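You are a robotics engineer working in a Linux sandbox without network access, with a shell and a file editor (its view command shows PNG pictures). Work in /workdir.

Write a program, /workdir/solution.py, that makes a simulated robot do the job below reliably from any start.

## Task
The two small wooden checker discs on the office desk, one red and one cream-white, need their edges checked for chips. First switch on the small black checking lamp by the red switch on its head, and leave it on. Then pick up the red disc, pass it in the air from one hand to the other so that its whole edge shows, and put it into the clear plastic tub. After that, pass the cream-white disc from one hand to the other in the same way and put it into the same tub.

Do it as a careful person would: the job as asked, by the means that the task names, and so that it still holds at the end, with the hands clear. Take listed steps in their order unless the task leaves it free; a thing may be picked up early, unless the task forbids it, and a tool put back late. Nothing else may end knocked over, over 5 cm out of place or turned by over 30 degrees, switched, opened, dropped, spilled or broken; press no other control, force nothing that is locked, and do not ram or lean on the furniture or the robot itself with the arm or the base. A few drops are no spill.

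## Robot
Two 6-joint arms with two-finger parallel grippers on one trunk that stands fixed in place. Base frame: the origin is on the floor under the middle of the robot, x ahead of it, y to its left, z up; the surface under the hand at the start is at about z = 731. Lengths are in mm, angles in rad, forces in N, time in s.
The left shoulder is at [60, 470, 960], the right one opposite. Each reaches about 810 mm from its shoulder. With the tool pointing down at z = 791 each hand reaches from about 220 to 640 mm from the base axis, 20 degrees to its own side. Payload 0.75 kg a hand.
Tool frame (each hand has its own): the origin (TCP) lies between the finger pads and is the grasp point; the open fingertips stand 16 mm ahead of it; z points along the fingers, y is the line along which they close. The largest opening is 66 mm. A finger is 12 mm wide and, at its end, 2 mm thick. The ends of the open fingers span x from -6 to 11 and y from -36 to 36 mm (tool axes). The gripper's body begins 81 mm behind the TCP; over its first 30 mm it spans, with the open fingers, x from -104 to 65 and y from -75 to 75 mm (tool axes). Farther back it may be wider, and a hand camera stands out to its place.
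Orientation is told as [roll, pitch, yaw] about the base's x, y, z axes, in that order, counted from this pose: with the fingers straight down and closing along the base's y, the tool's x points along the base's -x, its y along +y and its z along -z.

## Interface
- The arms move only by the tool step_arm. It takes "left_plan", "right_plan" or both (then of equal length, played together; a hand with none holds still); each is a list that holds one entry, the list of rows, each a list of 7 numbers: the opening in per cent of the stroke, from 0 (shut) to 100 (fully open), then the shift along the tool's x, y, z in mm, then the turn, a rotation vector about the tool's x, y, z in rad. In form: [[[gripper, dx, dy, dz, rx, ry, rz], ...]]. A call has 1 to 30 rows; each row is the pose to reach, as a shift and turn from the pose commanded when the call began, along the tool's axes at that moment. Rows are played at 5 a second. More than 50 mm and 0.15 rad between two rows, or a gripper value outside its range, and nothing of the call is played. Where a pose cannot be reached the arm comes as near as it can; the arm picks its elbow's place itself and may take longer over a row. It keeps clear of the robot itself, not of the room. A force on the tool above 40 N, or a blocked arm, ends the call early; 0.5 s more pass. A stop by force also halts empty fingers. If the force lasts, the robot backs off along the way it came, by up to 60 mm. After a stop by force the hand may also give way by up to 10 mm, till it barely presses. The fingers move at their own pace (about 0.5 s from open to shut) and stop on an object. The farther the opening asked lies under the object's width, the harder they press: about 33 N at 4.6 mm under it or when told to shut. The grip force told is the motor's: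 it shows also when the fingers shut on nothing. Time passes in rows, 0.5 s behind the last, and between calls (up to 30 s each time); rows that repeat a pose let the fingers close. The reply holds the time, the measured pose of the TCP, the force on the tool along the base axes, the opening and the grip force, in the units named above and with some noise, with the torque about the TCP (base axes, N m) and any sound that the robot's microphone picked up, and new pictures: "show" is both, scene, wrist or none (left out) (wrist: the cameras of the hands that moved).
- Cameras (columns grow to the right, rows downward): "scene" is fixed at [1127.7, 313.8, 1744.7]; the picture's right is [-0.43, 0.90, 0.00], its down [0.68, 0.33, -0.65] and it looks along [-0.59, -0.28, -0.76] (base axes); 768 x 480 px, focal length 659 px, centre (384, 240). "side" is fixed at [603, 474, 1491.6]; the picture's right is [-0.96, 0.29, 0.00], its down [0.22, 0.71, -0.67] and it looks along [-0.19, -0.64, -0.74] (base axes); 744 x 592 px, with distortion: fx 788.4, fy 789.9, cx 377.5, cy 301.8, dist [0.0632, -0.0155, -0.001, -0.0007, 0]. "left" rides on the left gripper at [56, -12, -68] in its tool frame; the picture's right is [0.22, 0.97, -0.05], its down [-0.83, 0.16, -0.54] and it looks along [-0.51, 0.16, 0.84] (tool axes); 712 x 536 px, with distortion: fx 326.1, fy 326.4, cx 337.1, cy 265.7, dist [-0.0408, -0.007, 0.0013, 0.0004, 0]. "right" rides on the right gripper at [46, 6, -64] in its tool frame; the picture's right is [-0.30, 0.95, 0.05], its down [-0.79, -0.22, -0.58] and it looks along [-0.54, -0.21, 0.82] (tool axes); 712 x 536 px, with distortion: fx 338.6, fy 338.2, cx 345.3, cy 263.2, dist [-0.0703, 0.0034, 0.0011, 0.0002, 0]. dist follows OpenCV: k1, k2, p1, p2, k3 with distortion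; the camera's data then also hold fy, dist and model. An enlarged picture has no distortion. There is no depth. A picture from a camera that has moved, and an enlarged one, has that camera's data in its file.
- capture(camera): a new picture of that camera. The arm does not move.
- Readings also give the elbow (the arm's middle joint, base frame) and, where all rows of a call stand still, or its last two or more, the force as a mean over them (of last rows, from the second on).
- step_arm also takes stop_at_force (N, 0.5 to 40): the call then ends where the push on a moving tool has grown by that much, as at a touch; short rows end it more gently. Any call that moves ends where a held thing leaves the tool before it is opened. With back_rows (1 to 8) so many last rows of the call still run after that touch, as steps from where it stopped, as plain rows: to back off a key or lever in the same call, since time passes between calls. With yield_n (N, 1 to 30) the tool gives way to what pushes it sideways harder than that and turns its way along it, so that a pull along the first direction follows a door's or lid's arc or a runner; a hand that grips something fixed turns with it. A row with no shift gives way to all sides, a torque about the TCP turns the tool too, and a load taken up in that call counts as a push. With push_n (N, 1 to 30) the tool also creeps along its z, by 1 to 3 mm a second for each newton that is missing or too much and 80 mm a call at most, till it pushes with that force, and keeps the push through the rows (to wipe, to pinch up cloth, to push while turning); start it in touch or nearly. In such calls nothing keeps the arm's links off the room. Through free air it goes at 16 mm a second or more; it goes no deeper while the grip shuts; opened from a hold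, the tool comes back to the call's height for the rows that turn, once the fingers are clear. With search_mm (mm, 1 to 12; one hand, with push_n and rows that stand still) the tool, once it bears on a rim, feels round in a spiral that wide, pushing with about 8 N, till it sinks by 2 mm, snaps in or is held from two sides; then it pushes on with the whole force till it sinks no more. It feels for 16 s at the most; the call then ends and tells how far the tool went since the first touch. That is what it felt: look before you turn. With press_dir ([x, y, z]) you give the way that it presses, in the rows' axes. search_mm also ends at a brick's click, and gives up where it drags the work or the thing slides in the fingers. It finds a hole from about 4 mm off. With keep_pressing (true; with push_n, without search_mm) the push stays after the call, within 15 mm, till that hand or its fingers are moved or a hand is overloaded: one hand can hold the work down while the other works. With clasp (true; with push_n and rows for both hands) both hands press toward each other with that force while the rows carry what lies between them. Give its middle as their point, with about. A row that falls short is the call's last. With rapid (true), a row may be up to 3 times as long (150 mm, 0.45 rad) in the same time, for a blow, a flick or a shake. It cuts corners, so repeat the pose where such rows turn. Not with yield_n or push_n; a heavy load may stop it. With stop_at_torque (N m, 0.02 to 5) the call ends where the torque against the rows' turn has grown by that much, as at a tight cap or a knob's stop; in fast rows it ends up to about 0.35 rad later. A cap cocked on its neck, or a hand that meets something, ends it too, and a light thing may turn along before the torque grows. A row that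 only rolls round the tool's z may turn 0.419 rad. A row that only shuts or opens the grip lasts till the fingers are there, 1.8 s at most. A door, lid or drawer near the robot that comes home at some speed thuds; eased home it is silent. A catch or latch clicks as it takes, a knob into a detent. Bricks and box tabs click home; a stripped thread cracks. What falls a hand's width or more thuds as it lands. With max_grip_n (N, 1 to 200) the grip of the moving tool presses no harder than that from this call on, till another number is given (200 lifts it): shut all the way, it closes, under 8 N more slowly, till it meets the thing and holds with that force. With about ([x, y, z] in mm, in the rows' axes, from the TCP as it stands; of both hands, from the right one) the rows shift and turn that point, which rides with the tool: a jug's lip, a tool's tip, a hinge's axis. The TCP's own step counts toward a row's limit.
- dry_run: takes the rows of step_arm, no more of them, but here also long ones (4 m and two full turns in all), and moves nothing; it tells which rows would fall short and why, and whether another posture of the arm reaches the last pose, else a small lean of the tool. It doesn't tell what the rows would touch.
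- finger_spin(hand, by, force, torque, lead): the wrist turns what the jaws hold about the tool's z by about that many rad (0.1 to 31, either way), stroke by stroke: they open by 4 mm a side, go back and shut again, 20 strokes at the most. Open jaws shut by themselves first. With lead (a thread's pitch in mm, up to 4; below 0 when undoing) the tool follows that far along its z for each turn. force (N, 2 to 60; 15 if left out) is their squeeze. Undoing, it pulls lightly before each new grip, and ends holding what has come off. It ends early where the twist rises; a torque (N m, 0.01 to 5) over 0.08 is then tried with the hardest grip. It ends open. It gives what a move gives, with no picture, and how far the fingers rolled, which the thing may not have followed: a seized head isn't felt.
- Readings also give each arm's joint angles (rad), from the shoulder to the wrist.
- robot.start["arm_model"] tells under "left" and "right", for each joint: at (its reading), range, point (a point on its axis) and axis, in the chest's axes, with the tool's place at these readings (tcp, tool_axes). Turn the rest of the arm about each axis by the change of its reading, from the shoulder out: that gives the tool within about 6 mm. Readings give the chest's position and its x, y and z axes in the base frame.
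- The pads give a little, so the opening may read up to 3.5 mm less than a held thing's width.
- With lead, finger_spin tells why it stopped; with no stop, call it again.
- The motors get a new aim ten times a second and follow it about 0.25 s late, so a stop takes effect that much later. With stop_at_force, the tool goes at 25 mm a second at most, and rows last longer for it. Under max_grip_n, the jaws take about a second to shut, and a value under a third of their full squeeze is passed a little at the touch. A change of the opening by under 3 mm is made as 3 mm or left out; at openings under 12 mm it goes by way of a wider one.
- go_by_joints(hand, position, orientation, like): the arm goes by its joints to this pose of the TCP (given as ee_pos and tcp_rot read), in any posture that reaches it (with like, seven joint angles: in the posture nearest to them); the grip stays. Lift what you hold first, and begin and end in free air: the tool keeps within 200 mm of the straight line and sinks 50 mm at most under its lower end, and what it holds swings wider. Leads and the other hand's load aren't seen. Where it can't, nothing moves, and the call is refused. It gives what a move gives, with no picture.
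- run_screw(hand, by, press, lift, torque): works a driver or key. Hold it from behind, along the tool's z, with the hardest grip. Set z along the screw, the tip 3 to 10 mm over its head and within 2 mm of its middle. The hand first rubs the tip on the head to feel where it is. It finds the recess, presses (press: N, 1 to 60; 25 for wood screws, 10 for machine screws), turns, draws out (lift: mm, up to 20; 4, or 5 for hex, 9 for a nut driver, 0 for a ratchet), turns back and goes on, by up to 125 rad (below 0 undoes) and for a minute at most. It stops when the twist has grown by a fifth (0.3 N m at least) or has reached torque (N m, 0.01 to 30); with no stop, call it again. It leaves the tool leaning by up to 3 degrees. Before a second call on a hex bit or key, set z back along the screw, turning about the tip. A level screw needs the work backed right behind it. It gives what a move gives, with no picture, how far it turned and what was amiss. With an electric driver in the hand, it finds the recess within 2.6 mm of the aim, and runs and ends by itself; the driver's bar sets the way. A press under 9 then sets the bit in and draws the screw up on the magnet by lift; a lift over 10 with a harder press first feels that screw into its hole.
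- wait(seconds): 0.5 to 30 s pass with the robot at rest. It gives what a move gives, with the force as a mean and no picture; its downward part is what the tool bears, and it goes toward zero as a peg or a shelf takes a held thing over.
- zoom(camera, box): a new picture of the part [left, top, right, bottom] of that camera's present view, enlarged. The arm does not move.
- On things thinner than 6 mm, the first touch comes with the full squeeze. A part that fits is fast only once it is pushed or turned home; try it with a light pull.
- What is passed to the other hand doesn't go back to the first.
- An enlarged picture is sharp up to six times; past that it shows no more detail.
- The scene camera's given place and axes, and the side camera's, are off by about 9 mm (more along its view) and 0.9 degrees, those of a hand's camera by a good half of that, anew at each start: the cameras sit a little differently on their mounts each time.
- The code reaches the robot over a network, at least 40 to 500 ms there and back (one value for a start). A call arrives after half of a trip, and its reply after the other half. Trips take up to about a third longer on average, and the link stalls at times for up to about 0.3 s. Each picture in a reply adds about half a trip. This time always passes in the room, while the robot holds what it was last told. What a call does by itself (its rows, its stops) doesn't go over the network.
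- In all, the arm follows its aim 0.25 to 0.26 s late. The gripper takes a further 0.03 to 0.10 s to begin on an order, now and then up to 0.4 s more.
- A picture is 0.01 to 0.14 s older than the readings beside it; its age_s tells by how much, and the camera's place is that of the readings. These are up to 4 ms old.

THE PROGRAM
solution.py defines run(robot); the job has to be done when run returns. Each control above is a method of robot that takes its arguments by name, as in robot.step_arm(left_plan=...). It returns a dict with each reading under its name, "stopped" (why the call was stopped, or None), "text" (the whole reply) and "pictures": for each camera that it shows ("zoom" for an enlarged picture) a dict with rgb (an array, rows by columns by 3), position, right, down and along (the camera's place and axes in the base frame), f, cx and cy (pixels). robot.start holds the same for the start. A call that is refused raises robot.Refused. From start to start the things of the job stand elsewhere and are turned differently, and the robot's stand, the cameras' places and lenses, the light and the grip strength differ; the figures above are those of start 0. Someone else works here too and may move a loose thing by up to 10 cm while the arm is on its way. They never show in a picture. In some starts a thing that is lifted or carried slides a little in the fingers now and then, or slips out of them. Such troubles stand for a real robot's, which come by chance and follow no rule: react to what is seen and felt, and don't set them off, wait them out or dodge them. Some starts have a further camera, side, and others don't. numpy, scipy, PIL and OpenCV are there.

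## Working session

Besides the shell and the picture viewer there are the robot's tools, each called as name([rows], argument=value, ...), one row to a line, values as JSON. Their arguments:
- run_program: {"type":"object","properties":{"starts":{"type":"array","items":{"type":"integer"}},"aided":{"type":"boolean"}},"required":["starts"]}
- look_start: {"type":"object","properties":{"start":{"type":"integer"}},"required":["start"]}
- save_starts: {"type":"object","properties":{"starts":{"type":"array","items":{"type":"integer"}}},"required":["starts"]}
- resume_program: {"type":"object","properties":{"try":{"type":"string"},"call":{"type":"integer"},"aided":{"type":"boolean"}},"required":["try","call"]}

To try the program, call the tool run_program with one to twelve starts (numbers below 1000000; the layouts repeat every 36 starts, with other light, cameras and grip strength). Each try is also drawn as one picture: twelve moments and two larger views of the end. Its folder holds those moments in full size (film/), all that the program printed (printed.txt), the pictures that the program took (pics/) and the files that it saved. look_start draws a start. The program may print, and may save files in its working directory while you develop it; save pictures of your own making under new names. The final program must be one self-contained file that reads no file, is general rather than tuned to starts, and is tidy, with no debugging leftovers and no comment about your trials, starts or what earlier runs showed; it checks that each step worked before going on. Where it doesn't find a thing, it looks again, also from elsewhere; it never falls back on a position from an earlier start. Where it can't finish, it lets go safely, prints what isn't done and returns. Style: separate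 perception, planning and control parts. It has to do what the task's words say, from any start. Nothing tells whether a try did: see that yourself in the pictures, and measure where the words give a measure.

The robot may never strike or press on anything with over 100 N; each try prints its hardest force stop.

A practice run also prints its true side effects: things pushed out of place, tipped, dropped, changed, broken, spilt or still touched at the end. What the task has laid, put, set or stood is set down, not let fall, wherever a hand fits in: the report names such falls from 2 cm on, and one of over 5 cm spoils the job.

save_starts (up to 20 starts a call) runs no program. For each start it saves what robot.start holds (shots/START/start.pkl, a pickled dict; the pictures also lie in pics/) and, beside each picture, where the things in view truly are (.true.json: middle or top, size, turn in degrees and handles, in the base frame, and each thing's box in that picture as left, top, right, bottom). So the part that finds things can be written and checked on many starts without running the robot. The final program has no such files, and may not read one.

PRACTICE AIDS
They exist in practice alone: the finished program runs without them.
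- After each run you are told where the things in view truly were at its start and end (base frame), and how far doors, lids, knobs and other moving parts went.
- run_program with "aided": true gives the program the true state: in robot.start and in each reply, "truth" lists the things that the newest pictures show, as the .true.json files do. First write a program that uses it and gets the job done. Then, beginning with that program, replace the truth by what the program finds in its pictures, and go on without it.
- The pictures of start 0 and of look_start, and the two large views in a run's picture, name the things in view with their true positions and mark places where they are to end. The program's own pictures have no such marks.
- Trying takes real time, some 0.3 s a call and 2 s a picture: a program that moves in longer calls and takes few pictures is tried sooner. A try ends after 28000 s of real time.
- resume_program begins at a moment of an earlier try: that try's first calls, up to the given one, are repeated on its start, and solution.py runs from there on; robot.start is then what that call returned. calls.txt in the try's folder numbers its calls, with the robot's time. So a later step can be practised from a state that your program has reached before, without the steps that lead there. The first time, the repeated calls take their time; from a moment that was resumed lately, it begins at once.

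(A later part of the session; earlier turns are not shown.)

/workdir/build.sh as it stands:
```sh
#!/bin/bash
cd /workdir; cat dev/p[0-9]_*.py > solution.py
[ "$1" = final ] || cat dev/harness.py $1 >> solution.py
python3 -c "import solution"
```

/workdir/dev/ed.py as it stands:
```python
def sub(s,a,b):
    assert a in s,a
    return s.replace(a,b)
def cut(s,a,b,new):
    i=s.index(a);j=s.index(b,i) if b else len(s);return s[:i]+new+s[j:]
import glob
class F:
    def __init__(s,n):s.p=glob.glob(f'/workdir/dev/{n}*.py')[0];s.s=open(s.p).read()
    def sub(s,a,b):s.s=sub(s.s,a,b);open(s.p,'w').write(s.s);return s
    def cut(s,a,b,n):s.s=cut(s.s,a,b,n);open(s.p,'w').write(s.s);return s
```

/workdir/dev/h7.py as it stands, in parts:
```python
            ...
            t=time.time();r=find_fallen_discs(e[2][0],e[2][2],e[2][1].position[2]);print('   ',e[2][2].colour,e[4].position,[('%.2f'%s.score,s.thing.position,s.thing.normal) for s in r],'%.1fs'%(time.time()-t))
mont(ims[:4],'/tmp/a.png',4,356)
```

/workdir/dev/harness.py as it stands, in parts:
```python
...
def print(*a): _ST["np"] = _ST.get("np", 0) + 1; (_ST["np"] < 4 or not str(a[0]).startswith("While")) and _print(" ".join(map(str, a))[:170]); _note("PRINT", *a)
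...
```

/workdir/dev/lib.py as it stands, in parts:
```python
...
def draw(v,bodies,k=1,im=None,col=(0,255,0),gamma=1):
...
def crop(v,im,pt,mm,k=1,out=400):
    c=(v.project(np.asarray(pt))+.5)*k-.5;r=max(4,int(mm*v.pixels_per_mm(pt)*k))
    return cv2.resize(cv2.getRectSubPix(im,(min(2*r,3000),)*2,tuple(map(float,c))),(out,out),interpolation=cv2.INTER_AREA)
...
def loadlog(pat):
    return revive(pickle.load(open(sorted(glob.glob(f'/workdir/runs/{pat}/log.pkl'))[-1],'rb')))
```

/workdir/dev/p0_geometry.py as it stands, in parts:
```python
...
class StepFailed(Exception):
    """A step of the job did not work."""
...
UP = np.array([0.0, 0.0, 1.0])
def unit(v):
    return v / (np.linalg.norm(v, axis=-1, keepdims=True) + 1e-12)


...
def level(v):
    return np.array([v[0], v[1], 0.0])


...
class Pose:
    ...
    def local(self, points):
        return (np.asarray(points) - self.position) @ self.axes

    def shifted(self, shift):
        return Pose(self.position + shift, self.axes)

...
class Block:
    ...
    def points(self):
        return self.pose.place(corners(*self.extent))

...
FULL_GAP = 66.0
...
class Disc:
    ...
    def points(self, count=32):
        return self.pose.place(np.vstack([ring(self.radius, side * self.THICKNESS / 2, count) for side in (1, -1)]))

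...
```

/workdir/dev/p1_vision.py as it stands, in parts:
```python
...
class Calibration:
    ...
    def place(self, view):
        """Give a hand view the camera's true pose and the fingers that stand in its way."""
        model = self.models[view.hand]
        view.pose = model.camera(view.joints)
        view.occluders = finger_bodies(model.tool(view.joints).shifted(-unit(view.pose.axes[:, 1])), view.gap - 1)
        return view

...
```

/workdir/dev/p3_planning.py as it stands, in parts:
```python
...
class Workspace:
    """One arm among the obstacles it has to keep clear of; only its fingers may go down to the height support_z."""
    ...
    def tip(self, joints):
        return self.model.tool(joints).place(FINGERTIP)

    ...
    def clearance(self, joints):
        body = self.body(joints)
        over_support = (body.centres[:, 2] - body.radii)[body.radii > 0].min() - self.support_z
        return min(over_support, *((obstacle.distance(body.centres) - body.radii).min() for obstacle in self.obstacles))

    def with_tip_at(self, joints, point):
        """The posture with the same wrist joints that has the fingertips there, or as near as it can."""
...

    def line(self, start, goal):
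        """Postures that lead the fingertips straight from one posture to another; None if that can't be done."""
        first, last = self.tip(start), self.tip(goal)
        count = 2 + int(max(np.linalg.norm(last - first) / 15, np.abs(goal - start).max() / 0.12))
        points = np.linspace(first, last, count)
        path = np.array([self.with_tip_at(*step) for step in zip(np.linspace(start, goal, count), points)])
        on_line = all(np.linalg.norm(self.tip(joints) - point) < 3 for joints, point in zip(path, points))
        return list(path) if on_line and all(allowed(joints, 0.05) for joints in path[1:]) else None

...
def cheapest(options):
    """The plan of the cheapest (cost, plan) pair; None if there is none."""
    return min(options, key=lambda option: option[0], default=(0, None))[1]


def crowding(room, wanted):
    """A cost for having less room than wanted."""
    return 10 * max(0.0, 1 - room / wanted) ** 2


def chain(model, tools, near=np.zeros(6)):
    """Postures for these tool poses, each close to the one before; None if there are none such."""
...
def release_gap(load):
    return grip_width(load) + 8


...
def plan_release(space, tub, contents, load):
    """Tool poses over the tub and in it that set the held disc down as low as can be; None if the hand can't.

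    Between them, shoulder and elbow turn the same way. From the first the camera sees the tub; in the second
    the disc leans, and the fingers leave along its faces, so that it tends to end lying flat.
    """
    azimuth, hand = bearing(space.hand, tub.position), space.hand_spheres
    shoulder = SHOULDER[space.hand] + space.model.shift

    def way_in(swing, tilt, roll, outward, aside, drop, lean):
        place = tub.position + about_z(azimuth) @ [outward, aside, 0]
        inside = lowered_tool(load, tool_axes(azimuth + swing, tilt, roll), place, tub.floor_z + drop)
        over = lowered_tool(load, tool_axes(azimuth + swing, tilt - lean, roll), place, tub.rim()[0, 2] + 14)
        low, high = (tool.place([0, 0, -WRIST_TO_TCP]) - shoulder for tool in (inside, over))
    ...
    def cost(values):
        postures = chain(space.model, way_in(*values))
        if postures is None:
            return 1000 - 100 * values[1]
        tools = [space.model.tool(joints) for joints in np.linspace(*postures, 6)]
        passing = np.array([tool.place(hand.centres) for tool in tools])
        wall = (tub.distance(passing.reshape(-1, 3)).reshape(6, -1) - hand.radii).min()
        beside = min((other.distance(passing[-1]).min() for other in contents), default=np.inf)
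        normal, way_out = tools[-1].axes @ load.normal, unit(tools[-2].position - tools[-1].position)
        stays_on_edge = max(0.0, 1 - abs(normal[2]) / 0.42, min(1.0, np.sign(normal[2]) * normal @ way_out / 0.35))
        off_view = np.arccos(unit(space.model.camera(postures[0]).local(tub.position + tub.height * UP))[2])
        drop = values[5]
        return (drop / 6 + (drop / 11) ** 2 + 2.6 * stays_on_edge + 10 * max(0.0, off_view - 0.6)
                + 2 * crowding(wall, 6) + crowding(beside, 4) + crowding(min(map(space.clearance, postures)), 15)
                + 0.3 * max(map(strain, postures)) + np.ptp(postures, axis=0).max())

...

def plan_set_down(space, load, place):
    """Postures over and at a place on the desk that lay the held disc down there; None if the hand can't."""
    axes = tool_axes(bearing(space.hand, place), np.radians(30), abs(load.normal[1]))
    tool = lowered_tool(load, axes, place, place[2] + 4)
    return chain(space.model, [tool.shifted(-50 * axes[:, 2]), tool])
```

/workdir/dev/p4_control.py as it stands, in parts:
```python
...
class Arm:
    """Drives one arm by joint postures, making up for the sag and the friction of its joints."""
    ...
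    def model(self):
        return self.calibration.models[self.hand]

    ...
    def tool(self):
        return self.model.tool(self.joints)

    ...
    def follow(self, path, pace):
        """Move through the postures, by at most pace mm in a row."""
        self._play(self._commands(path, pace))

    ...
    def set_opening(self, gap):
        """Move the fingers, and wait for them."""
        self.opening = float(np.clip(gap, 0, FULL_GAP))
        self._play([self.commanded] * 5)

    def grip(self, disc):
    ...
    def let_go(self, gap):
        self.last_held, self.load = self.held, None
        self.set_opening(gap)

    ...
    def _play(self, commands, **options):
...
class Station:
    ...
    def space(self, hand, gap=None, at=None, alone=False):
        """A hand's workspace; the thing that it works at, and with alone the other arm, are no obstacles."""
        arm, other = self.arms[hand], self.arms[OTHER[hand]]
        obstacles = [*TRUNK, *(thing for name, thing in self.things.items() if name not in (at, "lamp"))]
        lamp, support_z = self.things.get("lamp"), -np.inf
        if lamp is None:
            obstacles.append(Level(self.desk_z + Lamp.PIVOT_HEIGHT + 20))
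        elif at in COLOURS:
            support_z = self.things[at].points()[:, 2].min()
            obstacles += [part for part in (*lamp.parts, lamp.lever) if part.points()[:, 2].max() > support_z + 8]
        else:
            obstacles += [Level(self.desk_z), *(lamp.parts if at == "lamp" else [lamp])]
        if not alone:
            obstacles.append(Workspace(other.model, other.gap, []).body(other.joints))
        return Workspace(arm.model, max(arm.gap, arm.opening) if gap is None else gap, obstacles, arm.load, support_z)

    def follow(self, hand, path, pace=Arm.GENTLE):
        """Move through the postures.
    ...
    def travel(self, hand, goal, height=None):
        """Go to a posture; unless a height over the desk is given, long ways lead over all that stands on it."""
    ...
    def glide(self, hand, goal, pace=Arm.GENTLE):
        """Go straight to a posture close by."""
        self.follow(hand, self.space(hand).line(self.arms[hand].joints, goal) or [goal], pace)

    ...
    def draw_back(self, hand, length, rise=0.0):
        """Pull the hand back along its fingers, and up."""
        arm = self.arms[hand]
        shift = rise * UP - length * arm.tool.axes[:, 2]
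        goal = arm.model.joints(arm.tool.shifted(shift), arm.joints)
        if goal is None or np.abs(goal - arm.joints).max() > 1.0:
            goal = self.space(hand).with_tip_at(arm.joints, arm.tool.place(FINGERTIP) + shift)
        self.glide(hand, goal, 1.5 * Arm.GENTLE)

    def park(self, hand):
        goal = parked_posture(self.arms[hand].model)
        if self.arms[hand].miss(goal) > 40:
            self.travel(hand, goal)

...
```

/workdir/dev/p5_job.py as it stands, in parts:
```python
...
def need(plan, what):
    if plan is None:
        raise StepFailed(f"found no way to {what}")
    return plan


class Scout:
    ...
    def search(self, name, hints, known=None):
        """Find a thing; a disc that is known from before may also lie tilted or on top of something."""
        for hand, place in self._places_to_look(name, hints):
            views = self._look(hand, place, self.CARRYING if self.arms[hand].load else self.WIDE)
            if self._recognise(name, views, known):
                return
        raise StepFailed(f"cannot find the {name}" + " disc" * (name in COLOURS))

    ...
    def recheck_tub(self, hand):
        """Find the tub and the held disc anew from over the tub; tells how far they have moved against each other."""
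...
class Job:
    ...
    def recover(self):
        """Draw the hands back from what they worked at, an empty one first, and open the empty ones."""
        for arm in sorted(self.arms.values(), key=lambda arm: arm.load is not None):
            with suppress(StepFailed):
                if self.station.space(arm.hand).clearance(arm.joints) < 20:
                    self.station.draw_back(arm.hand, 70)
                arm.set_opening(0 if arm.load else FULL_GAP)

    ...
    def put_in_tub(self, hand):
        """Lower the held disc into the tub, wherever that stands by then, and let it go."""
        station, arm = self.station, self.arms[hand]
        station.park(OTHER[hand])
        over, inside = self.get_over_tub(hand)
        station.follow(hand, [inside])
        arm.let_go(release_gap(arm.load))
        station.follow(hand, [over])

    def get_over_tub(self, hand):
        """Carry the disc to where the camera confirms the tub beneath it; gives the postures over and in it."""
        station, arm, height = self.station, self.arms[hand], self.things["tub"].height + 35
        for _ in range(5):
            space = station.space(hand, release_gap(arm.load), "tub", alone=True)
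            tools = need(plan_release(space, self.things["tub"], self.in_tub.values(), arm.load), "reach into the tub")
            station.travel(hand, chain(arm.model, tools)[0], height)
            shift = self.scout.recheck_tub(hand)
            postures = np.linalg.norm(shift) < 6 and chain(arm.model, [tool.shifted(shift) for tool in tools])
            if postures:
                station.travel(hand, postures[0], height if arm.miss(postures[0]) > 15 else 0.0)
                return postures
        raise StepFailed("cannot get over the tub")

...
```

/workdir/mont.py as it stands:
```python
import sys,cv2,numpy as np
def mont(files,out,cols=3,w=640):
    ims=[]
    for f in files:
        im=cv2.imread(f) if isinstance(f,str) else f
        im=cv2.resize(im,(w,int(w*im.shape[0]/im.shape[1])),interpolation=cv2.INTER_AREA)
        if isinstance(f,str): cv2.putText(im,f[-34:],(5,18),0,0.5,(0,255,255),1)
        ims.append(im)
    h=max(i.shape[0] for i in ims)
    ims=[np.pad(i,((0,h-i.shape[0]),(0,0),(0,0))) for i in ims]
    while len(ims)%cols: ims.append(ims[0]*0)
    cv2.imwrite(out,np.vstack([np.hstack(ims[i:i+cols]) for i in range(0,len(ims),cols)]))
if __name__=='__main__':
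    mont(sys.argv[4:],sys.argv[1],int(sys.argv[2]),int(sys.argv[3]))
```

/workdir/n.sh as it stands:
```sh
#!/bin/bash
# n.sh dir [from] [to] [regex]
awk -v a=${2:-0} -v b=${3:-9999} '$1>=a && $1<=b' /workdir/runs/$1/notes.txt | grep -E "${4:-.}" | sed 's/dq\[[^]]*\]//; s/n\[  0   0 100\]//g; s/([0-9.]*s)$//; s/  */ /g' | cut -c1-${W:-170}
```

```bash
cd /workdir && cat > /tmp/e.py <<'E'
exec(open('dev/ed.py').read())
F('p3').sub('''    def line(self, start, goal):''','''    def shifted(self, joints, shift):
        """The posture that has the fingertips shifted by this much, with the hand turned as little as can be."""
        goal = self.model.joints(self.model.tool(joints).shifted(shift), joints)
        if goal is None or np.abs(goal - joints).max() > 1.0:
            return self.with_tip_at(joints, self.tip(joints) + shift)
        return goal

    def way_out(self, joints):
        """A posture away from what the hand is close to: back along its fingers or up, whichever leaves more room."""
        ways = unit(np.linspace(-self.model.tool(joints).axes[:, 2], UP, 3))
        return max((self.shifted(joints, 70 * way) for way in ways),
                   key=lambda goal: min(map(self.clearance, np.linspace(joints, goal, 9)[1:])))

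    def line(self, start, goal):''').sub('''        off_view = np.arccos(unit(space.model.camera(postures[0]).local(tub.position + tub.height * UP))[2])
''','').sub('''        return (drop / 6 + (drop / 11) ** 2 + 2.6 * stays_on_edge + 10 * max(0.0, off_view - 0.6)
''','''        return (drop / 6 + (drop / 11) ** 2 + 2.6 * stays_on_edge
''').sub('''    Between them, shoulder and elbow turn the same way. From the first the camera sees the tub; in the second
    the disc leans, and the fingers leave along its faces, so that it tends to end lying flat.
''','''    Between them, shoulder and elbow turn the same way. In the second the disc leans, and the fingers leave
    along its faces, so that it tends to end lying flat.
''').sub('''def plan_set_down(''','''def plan_peek(space, tool, target):
    """A posture drawn back on the level from this tool pose, just so far that the camera sees the target well."""
    camera = tool @ space.model.mount
    options = []
    for length in range(0, 101, 10):
        shift = -length * unit(level(camera.axes[:, 2]))
        postures = chain(space.model, [tool, tool.shifted(shift)])
        if postures:
            off_view = np.arccos(unit(camera.shifted(shift).local(target))[2])
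            options.append((max(off_view, 0.4) + length / 500 + crowding(space.clearance(postures[1]), 20), postures[1]))
    return cheapest(options)


def plan_set_down(''')
F('p4').cut('''        arm = self.arms[hand]
        shift = rise * UP''','    def park(','''        arm = self.arms[hand]
        goal = self.space(hand).shifted(arm.joints, rise * UP - length * arm.tool.axes[:, 2])
        self.glide(hand, goal, 1.5 * Arm.GENTLE)

    def back_off(self, hand):
        """Take the hand away from whatever it is close to."""
        space, joints = self.space(hand), self.arms[hand].joints
        if space.clearance(joints) < 20:
            self.glide(hand, space.way_out(joints))

''').sub('Workspace(other.model, other.gap, []).body','Workspace(other.model, other.gap, [], other.load).body').sub('''        """Move the fingers, and wait for them."""
        self.opening = float(np.clip(gap, 0, FULL_GAP))
        self._play([self.commanded] * 5)
''','''        """Move the fingers, and wait for them; a stop halts them, but also relaxes the arm for a second go."""
        self.opening = float(np.clip(gap, 0, FULL_GAP))
        try:
            self._play([self.commanded] * 5)
        except Stopped:
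            self._play([self.commanded] * 5)
''')
F('p5').sub('''                if self.station.space(arm.hand).clearance(arm.joints) < 20:
                    self.station.draw_back(arm.hand, 70)
''','''                self.station.back_off(arm.hand)
''').sub('''        station.follow(hand, [inside])
        arm.let_go(release_gap(arm.load))
        station.follow(hand, [over])
''','''        try:
            station.follow(hand, [inside])
            arm.let_go(release_gap(arm.load))
        finally:
            station.follow(hand, [over])
''').cut('        station, arm, height = self.station','        raise StepFailed("cannot get over the tub")','''        station, arm = self.station, self.arms[hand]
        for _ in range(5):
            tub, space = self.things["tub"], station.space(hand, release_gap(arm.load), "tub", alone=True)
            tools = need(plan_release(space, tub, self.in_tub.values(), arm.load), "reach into the tub")
            station.travel(hand, plan_peek(space, tools[0], tub.position + tub.height * UP), tub.height + 35)
            shift = self.scout.recheck_tub(hand)
            postures = np.linalg.norm(shift) < 6 and chain(arm.model, [tool.shifted(shift) for tool in tools])
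            if postures:
                station.travel(hand, postures[0], 0.0)
                return postures
''')
E
python3 /tmp/e.py; ./build.sh; cat dev/t9.py; W=200 ./n.sh 021_start654305 76 130 'fit_tub|fit_held'
```

```text
# planning on the true layouts
exec(open('dev/lib.py').read())
class R: pass
for i in map(int,sys.argv[1:]):
    r=R();r.start=pickle.load(open(f'shots/{i}/start.pkl','rb'));T=json.load(open(f'shots/{i}/pics/000_scene.true.json'))['things']
    st=Station(r);ch=[o for o in T if o['name']=='checker'];tb=[o for o in T if 'tub' in o['name']][0]
    st.calibration.desk_z=z=ch[0]['foot_top_z'][0]
    st.things.update(lamp=true_lamp(T),tub=Tub([*tb['centre'][:2],z],tb['size'][2]/66.3),**{c:Disc(c,Pose([*o['centre'][:2],z+4.5]),o['size'][0]/2) for c,o in zip(COLOURS,ch)})
    W=[]
    def fol(self,path,pace):
        self.joints=path[-1];sp=st.space(self.hand);W.append((min(np.linalg.norm(level(self.model.links(j)[1]-SHOULDER[self.hand])) for j in path),max(j[2] for j in path),min(sp.clearance(j) for j in path[len(path)//4:1+len(path)*3//4])))
    Arm.follow=fol
    def d(p,pt): return 'None' if p is None else '%d/%d'%((np.degrees(heading(p.axes[:,2])-pt)+180)%360-180,round(np.degrees(np.arccos(min(1,-p.axes[2,2])))))
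    cont=[];o=f'{i}:';t=time.time();A,B=st.arms['right'],st.arms['left']
    try:
        mid=np.mean([st.things[c].position for c in COLOURS]+[[480,0,z]],0);mid[2]=z;st.calibration.bare_desk=lambda:mid-[0,40,0]
        st.park('left');st.park('right')
        sc=Scout(st);Arm.view=lambda s:None
        o+=' %d%d%d'%(len(sc._look('right',mid,Scout.SURVEY)),len(sc._look('left',mid,Scout.SURVEY)),len(sc._look('left',st.things['tub'].position,Scout.WIDE)))
        L=st.things['lamp'];f=plan_flip([st.space(h,0.,'lamp',True) for h in HANDS],L);o+=' flip '+f.hand[0]+d(f,L.facing+np.pi)
        fit_lamp=lambda v,l:(l,1);glow=lambda v:0
        st.park(OTHER[f.hand]);sc.inspect_lamp(f.hand,f.postures[0]);st.park(f.hand)
        for c in COLOURS:
            for k in range(6):
                D=st.things[c];g=plan_grasp(st.space('right',grasp_gap(D),c,True),D,A.joints)
                if g:break
                s=plan_shove(st.space('left',grasp_gap(D),c,True),D,B.joints,st.free_spot('right'));st.travel('left',s[0]);B.joints=s[-1]
                mv=level(B.model.tool(s[-2]).position-B.model.tool(s[1]).position);st.things[c]=D.at(D.pose.shifted(mv-9*unit(mv)));o+=' shove '+d(B.model.tool(s[1]),bearing('left',D.position))+str(mv[:2].astype(int))
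            st.park('left')
            o+=f' | {c[0]} '+d(A.model.tool(g[1]),bearing('right',D.position));st.travel('right',g[0])
            A.load=D.at(A.model.tool(g[1]).inverse()@D.pose);del st.things[c];A.gap=2*D.radius;A.opening=0
            p=plan_handover(st.space('right',alone=True),st.space('left',36,alone=True),A.load,np.r_[mid[:2],z+85]);st.travel('right',p.giving,60);B.gap=B.opening=36;st.travel('left',p.taking)
            B.joints=chain(B.model,pinch_tools(A.tool,A.load,p.side,[0]),B.joints)[0];B.load=D.at(B.tool.inverse()@A.tool@A.load.pose);A.load=None;B.gap=9;B.opening=0
            st.draw_back('right',70);st.park('right')
            tub=st.things['tub'];t1=time.time();p=plan_release(st.space('left',release_gap(B.load),'tub',True),tub,cont,B.load);t1=time.time()-t1;cont=[B.load.at(Pose(level(p[1].place(B.load.position))+(tub.floor_z+4.5)*UP))]
            q=chain(B.model,p);sp=st.space('left',release_gap(B.load),'tub',True)
            w=min((tub.distance(b.centres)-b.radii).min() for b in map(sp.body,np.linspace(*q,25)))
            o+=' rel@%d '%np.linalg.norm(level(tub.position-SHOULDER['left']))+d(p[1],bearing('left',tub.position))+' y%.2f drop%d w%.1f'%(p[1].axes[2,1],p[1].place(B.load.points())[:,2].min()-tub.floor_z+.5,w)
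            st.travel('left',q[0],tub.height+35);B.load=None;sc._look('left',tub.position,Scout.STEEP);st.park('left')
        o+=' v%d'%sum(viewing_posture(st.space('left',66),tub.position,vp) is not None for vp in Scout.OVERHEAD)
    except Exception as e:
        import traceback;o+=' EXC '+traceback.format_exc()[-200:]
    print(o,'r%d e%.2f c%d'%(min(w[0] for w in W),max(w[1] for w in W),min(w[2] for w in W)),flush=True)
 77 160.4 #56 fit_held_disc 0.94 red [ 2.1 0.2 18.6] r15.7 n[ 0 100 3] 
 81 182.5 #58 fit_held_disc 0.99 red [ 3.6 0.1 19.6] r15.7 n[ 0 100 2] 
 81 182.5 #59 fit_tub 1.00 tub [741. 238.9 734.1] s1.039 
 83 189.5 #61 fit_held_disc 1.00 red [ 3.7 0.1 19.6] r15.7 n[ 0 100 1] 
 83 189.5 #62 fit_tub 1.00 tub [740.7 240.3 734.1] s1.034 
 96 211.7 #63 fit_tub 1.00 tub [736.2 239.9 734.1] s1.044 
108 243.7 #70 fit_held_disc 0.95 white [ 4.3 -0.2 14.1] r16.2 n[-43 0 -90] 
111 248.4 #71 fit_held_disc 0.96 white [ 5.2 0.1 13. ] r16.2 n[-49 -1 -87] 
118 259.8 #72 fit_held_disc 0.95 white [ 4.1 -0.1 16.6] r16.2 n[ 1 100 2] 
122 281.5 #74 fit_held_disc 1.00 white [ 4.3 -0.2 17. ] r16.2 n[ 0 100 1] 
122 281.5 #75 fit_tub 1.00 tub [739.1 239. 734.1] s1.034 
124 289.0 #77 fit_held_disc 1.00 white [ 4.3 -0.2 17. ] r16.2 n[ 0 100 1] 
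124 289.0 #78 fit_tub 0.96 tub [739.4 238.2 734.1] s1.033 
126 296.6 #80 fit_held_disc 1.00 white [ 4.3 -0.2 17. ] r16.2 n[ 0 100 1] 
126 296.6 #81 fit_tub 1.00 tub [739.2 236.7 734.1] s1.034 
```

```bash
cd /workdir && cat > dev/scan.py <<'E'
import glob,re,sys,numpy as np
for d in sorted(sum((glob.glob('/workdir/runs/'+p) for p in sys.argv[1:]),[])):
    last={};out=[];held=None
    for l in open(d+'/notes.txt'):
        if '> shove' in l: out.append('shove')
        if '> reach_round' in l: last['go']=1
        if '> trace' in l: last['go']=0;held=None
        m=re.search(r'(fit_resting_disc|find_discs_like|fit_tub|fit_lamp) \[?([\d.]+) (red|white|tub|lamp) \[([^]]*)\]',l)
        if m and (m[1]!='find_discs_like' or last.get('go')):
            p=np.array(m[4].split(),float)
            if m[3] in last and np.linalg.norm(p-last[m[3]])>5: out.append('%s@%s moved %.0f'%(m[3],l.split()[0],np.linalg.norm(p-last[m[3]])))
            if float(m[2])<0.75: out.append('%s@%s low %s'%(m[3],l.split()[0],m[2]))
            last[m[3]]=p
        m=re.search(r'fit_held_disc ([-\d.]+) (red|white) \[([^]]*)\] r[\d.]+ n\[([^]]*)\]',l)
        if m:
            p=np.array(m[3].split(),float);k=abs(int(m[4].split()[1]))>70
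            if held and held[0]==k and np.linalg.norm(p-held[1])>2.5: out.append('slide@%s %.1f'%(l.split()[0],np.linalg.norm(p-held[1])))
            if float(m[1])<0.8: out.append('held@%s low %s'%(l.split()[0],m[1]))
            held=(k,p)
        if '> search' in l and 'tub' not in l: out.append('search '+l.split()[-1]+'@'+l.split()[0])
    if out:print(d.split('/')[-1],'; '.join(out[:7]))
E
python3 dev/scan.py '01[789]_*' '02*'
```

```text
017_start10 lamp@48 moved 7; slide@74 4.8
017_start11 slide@91 3.1
017_start12 lamp@51 moved 5
017_start13 lamp@49 moved 5; search red@51; search red@57; search red@63; search red@69; search red@75; search red@81
017_start16 slide@111 3.0; tub@136 moved 5
017_start17 slide@82 4.1
017_start18 slide@71 6.2; shove; white@91 moved 89; slide@118 4.8
018_start12 lamp@51 moved 5; slide@109 3.1
018_start13 lamp@49 moved 5; search red@51; slide@105 2.6; slide@118 4.1
018_start20 search red@50; slide@121 2.9
018_start22 slide@119 3.9
018_start23 red@24 low 0.00
018_start24 red@24 low 0.00; red@62 low 0.73; slide@107 2.7; slide@144 4.6
018_start26 lamp@48 moved 7; slide@73 4.4; slide@113 7.9
018_start27 red@26 low 0.70; lamp@48 moved 7; tub@84 moved 6; slide@117 4.7; slide@120 5.9
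019_start24 red@24 low 0.00; lamp@46 moved 6; slide@97 3.6; slide@111 4.2
019_start28 lamp@34 moved 5
019_start29 lamp@33 moved 14; lamp@49 moved 5; held@62 low 0.62; held@65 low 0.62; held@73 low 0.61; slide@77 11.7; search white@88
019_start30 slide@75 3.0; slide@114 2.8
019_start32 slide@111 4.1
019_start34 lamp@50 moved 7; slide@110 2.8; slide@128 4.0
019_start35 slide@109 3.5
020_start1001 lamp@47 moved 6; slide@73 2.6; slide@112 2.9
020_start123404 search red@50; slide@147 4.0
020_start29 lamp@33 moved 13; held@62 low 0.69; held@65 low 0.70; held@73 low 0.70; slide@77 11.7; white@125 moved 7; held@137 low 0.71
020_start34 lamp@48 moved 6; slide@109 4.1
020_start5302 white@97 moved 796; search white@97; white@101 moved 795
020_start654305 red@24 low 0.00; tub@79 low 0.00; tub@115 low 0.00; tub@121 low 0.00; tub@127 low 0.00; tub@159 low 0.00; tub@167 low 0.00
020_start77003 lamp@37 moved 6; held@72 low 0.72; slide@77 5.8; tub@87 moved 11
020_start999906 lamp@48 moved 5; slide@79 2.9; slide@113 5.1
021_start123404 search red@50; slide@111 8.0
021_start16 slide@109 2.6
021_start29 lamp@46 moved 6; slide@111 4.1; slide@126 3.4
021_start654305 red@24 low 0.00
021_start77003 slide@105 3.8
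```

```bash
cd /workdir && cat > /tmp/a.py <<'E'
exec(open('dev/lib.py').read())
ims=[]
for d,c0 in (('021_start123404',111),('018_start26',113),('018_start27',120)):
    L=[x for x in loadlog(d) if x[0]=='fit_held_disc'];i=[x[1] for x in L].index(c0);row=[]
    for n,c,a,k,r,T in L[i-1:i+1]:
        print(d,c,'%.2f'%r.score,r.thing.position,r.thing.normal)
        for v in a[0]:
            p=a[1].place(r.thing.points());im=draw(v,[p],k=2);row.append(crop(v,im,p.mean(0),30,2,300))
    ims.append(np.hstack(row+[np.zeros_like(row[0])]*(4-len(row))))
cv2.imwrite('/tmp/a.png',np.vstack(ims))
E
python3 /tmp/a.py
```

```text
021_start123404 108 1.00 [ 3.1   0.01 18.84] [-0. -1.  0.]
021_start123404 111 0.95 [ 5.28  0.42 26.46] [-0.   -1.    0.01]
018_start26 109 0.99 [ 2.58 -0.46 19.72] [ 0. -1. -0.]
018_start26 113 0.93 [ 4.04  0.14 27.49] [-0.01 -1.    0.02]
018_start27 117 0.97 [ 4.23  1.3  21.4 ] [ 0.01  1.   -0.04]
018_start27 120 0.96 [ 5.25  0.69 15.58] [ 0.02  1.   -0.07]
```

View /tmp/a.png

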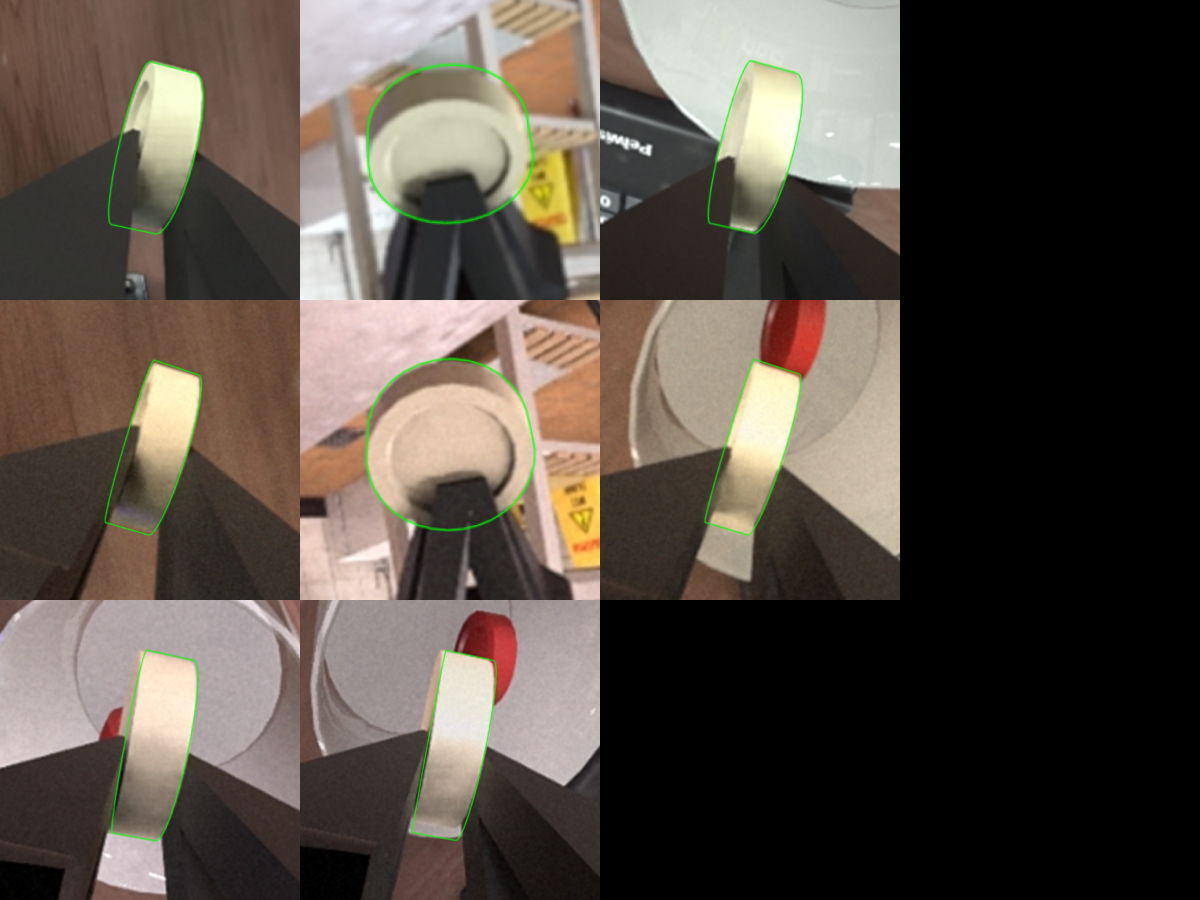

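```bash
cd /workdir && cat > dev/slide.py <<'E'
import glob,re,sys,numpy as np
R={'red':[],'white':[]}
for d in sorted(sum((glob.glob('/workdir/runs/'+p) for p in sys.argv[1:]),[])):
    seq={'red':[],'white':[]}
    for l in open(d+'/notes.txt'):
        m=re.search(r'fit_held_disc ([-\d.]+) (red|white) \[([^]]*)\] r[\d.]+ n\[([^]]*)\]',l)
        if m and abs(int(m[4].split()[1]))>70 and float(m[1])>.85: seq[m[2]].append((float(l.split()[1]),*map(float,m[3].split())))
    for c,s in seq.items():
        if len(s)>1:R[c].append('%s:%.0f%+.1f(%ds)'%(d.split('start')[1],s[0][3],s[1][3]-s[0][3],s[1][0]-s[0][0])+''.join('%+.1f'%(b[3]-a[3]) for a,b in zip(s[1:5],s[2:6])))
for c in R:print(c,' '.join(R[c]))
E
python3 dev/slide.py '01[789]_*' '02*'
```

```text
red 10:18+4.0(26s) 11:18+0.8(22s) 12:17+0.4(25s) 15:18+2.1(17s) 16:18+1.0(7s) 17:18+4.1(18s) 18:24+0.5(21s) 12:18-0.1(26s) 13:18-1.2(20s) 20:18+0.4(22s)-2.0 22:18+0.6(28s) 23:18-0.2(18s) 26:20+4.4(19s) 27:19+0.4(22s) 24:18+1.5(20s) 28:18+0.4(29s) 30:19+2.8(23s) 31:20+0.7(32s) 32:19+1.9(29s) 34:17-0.1(21s) 35:19-0.2(28s) 1001:17+0.5(21s) 123404:19-0.1(19s)+1.3 29:25+0.6(88s) 34:19-0.8(30s) 5302:17+0.1(30s) 654305:17+0.9(22s)-0.1-0.1-0.1-0.1 77003:15-0.5(8s) 999906:19+2.9(31s) 123404:18+0.0(17s)-0.1 16:16+1.1(21s) 29:18+0.1(21s) 654305:19+1.0(22s)+0.0 77003:18-0.5(24s)+0.0
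white 10:18+0.7(26s) 11:18-1.1(21s) 15:18+1.7(20s) 16:14+0.8(24s)+0.7 17:18+1.4(20s) 18:19+3.7(30s) 12:18+2.5(25s) 13:18-1.1(22s)+3.7 20:19+2.3(30s)+1.4 22:18+3.4(21s) 23:18-0.5(21s) 24:18+3.3(21s) 26:20+7.8(21s)+1.1 27:21-5.8(16s) 24:15+0.7(22s)+4.0 28:15-0.5(22s) 30:16+2.5(29s) 31:19+1.7(21s) 32:19+3.0(28s)+0.7 34:19-2.8(18s)+3.8 35:17+2.5(20s) 123404:18+4.0(17s) 34:19-3.9(20s) 5302:18-0.2(19s) 77003:20-0.4(20s) 123404:19+7.7(17s)+0.4 16:17+2.2(22s)+0.3 29:18+3.5(29s)-3.1 654305:17+0.4(21s)+0.0+0.0 77003:17-0.7(24s)
```

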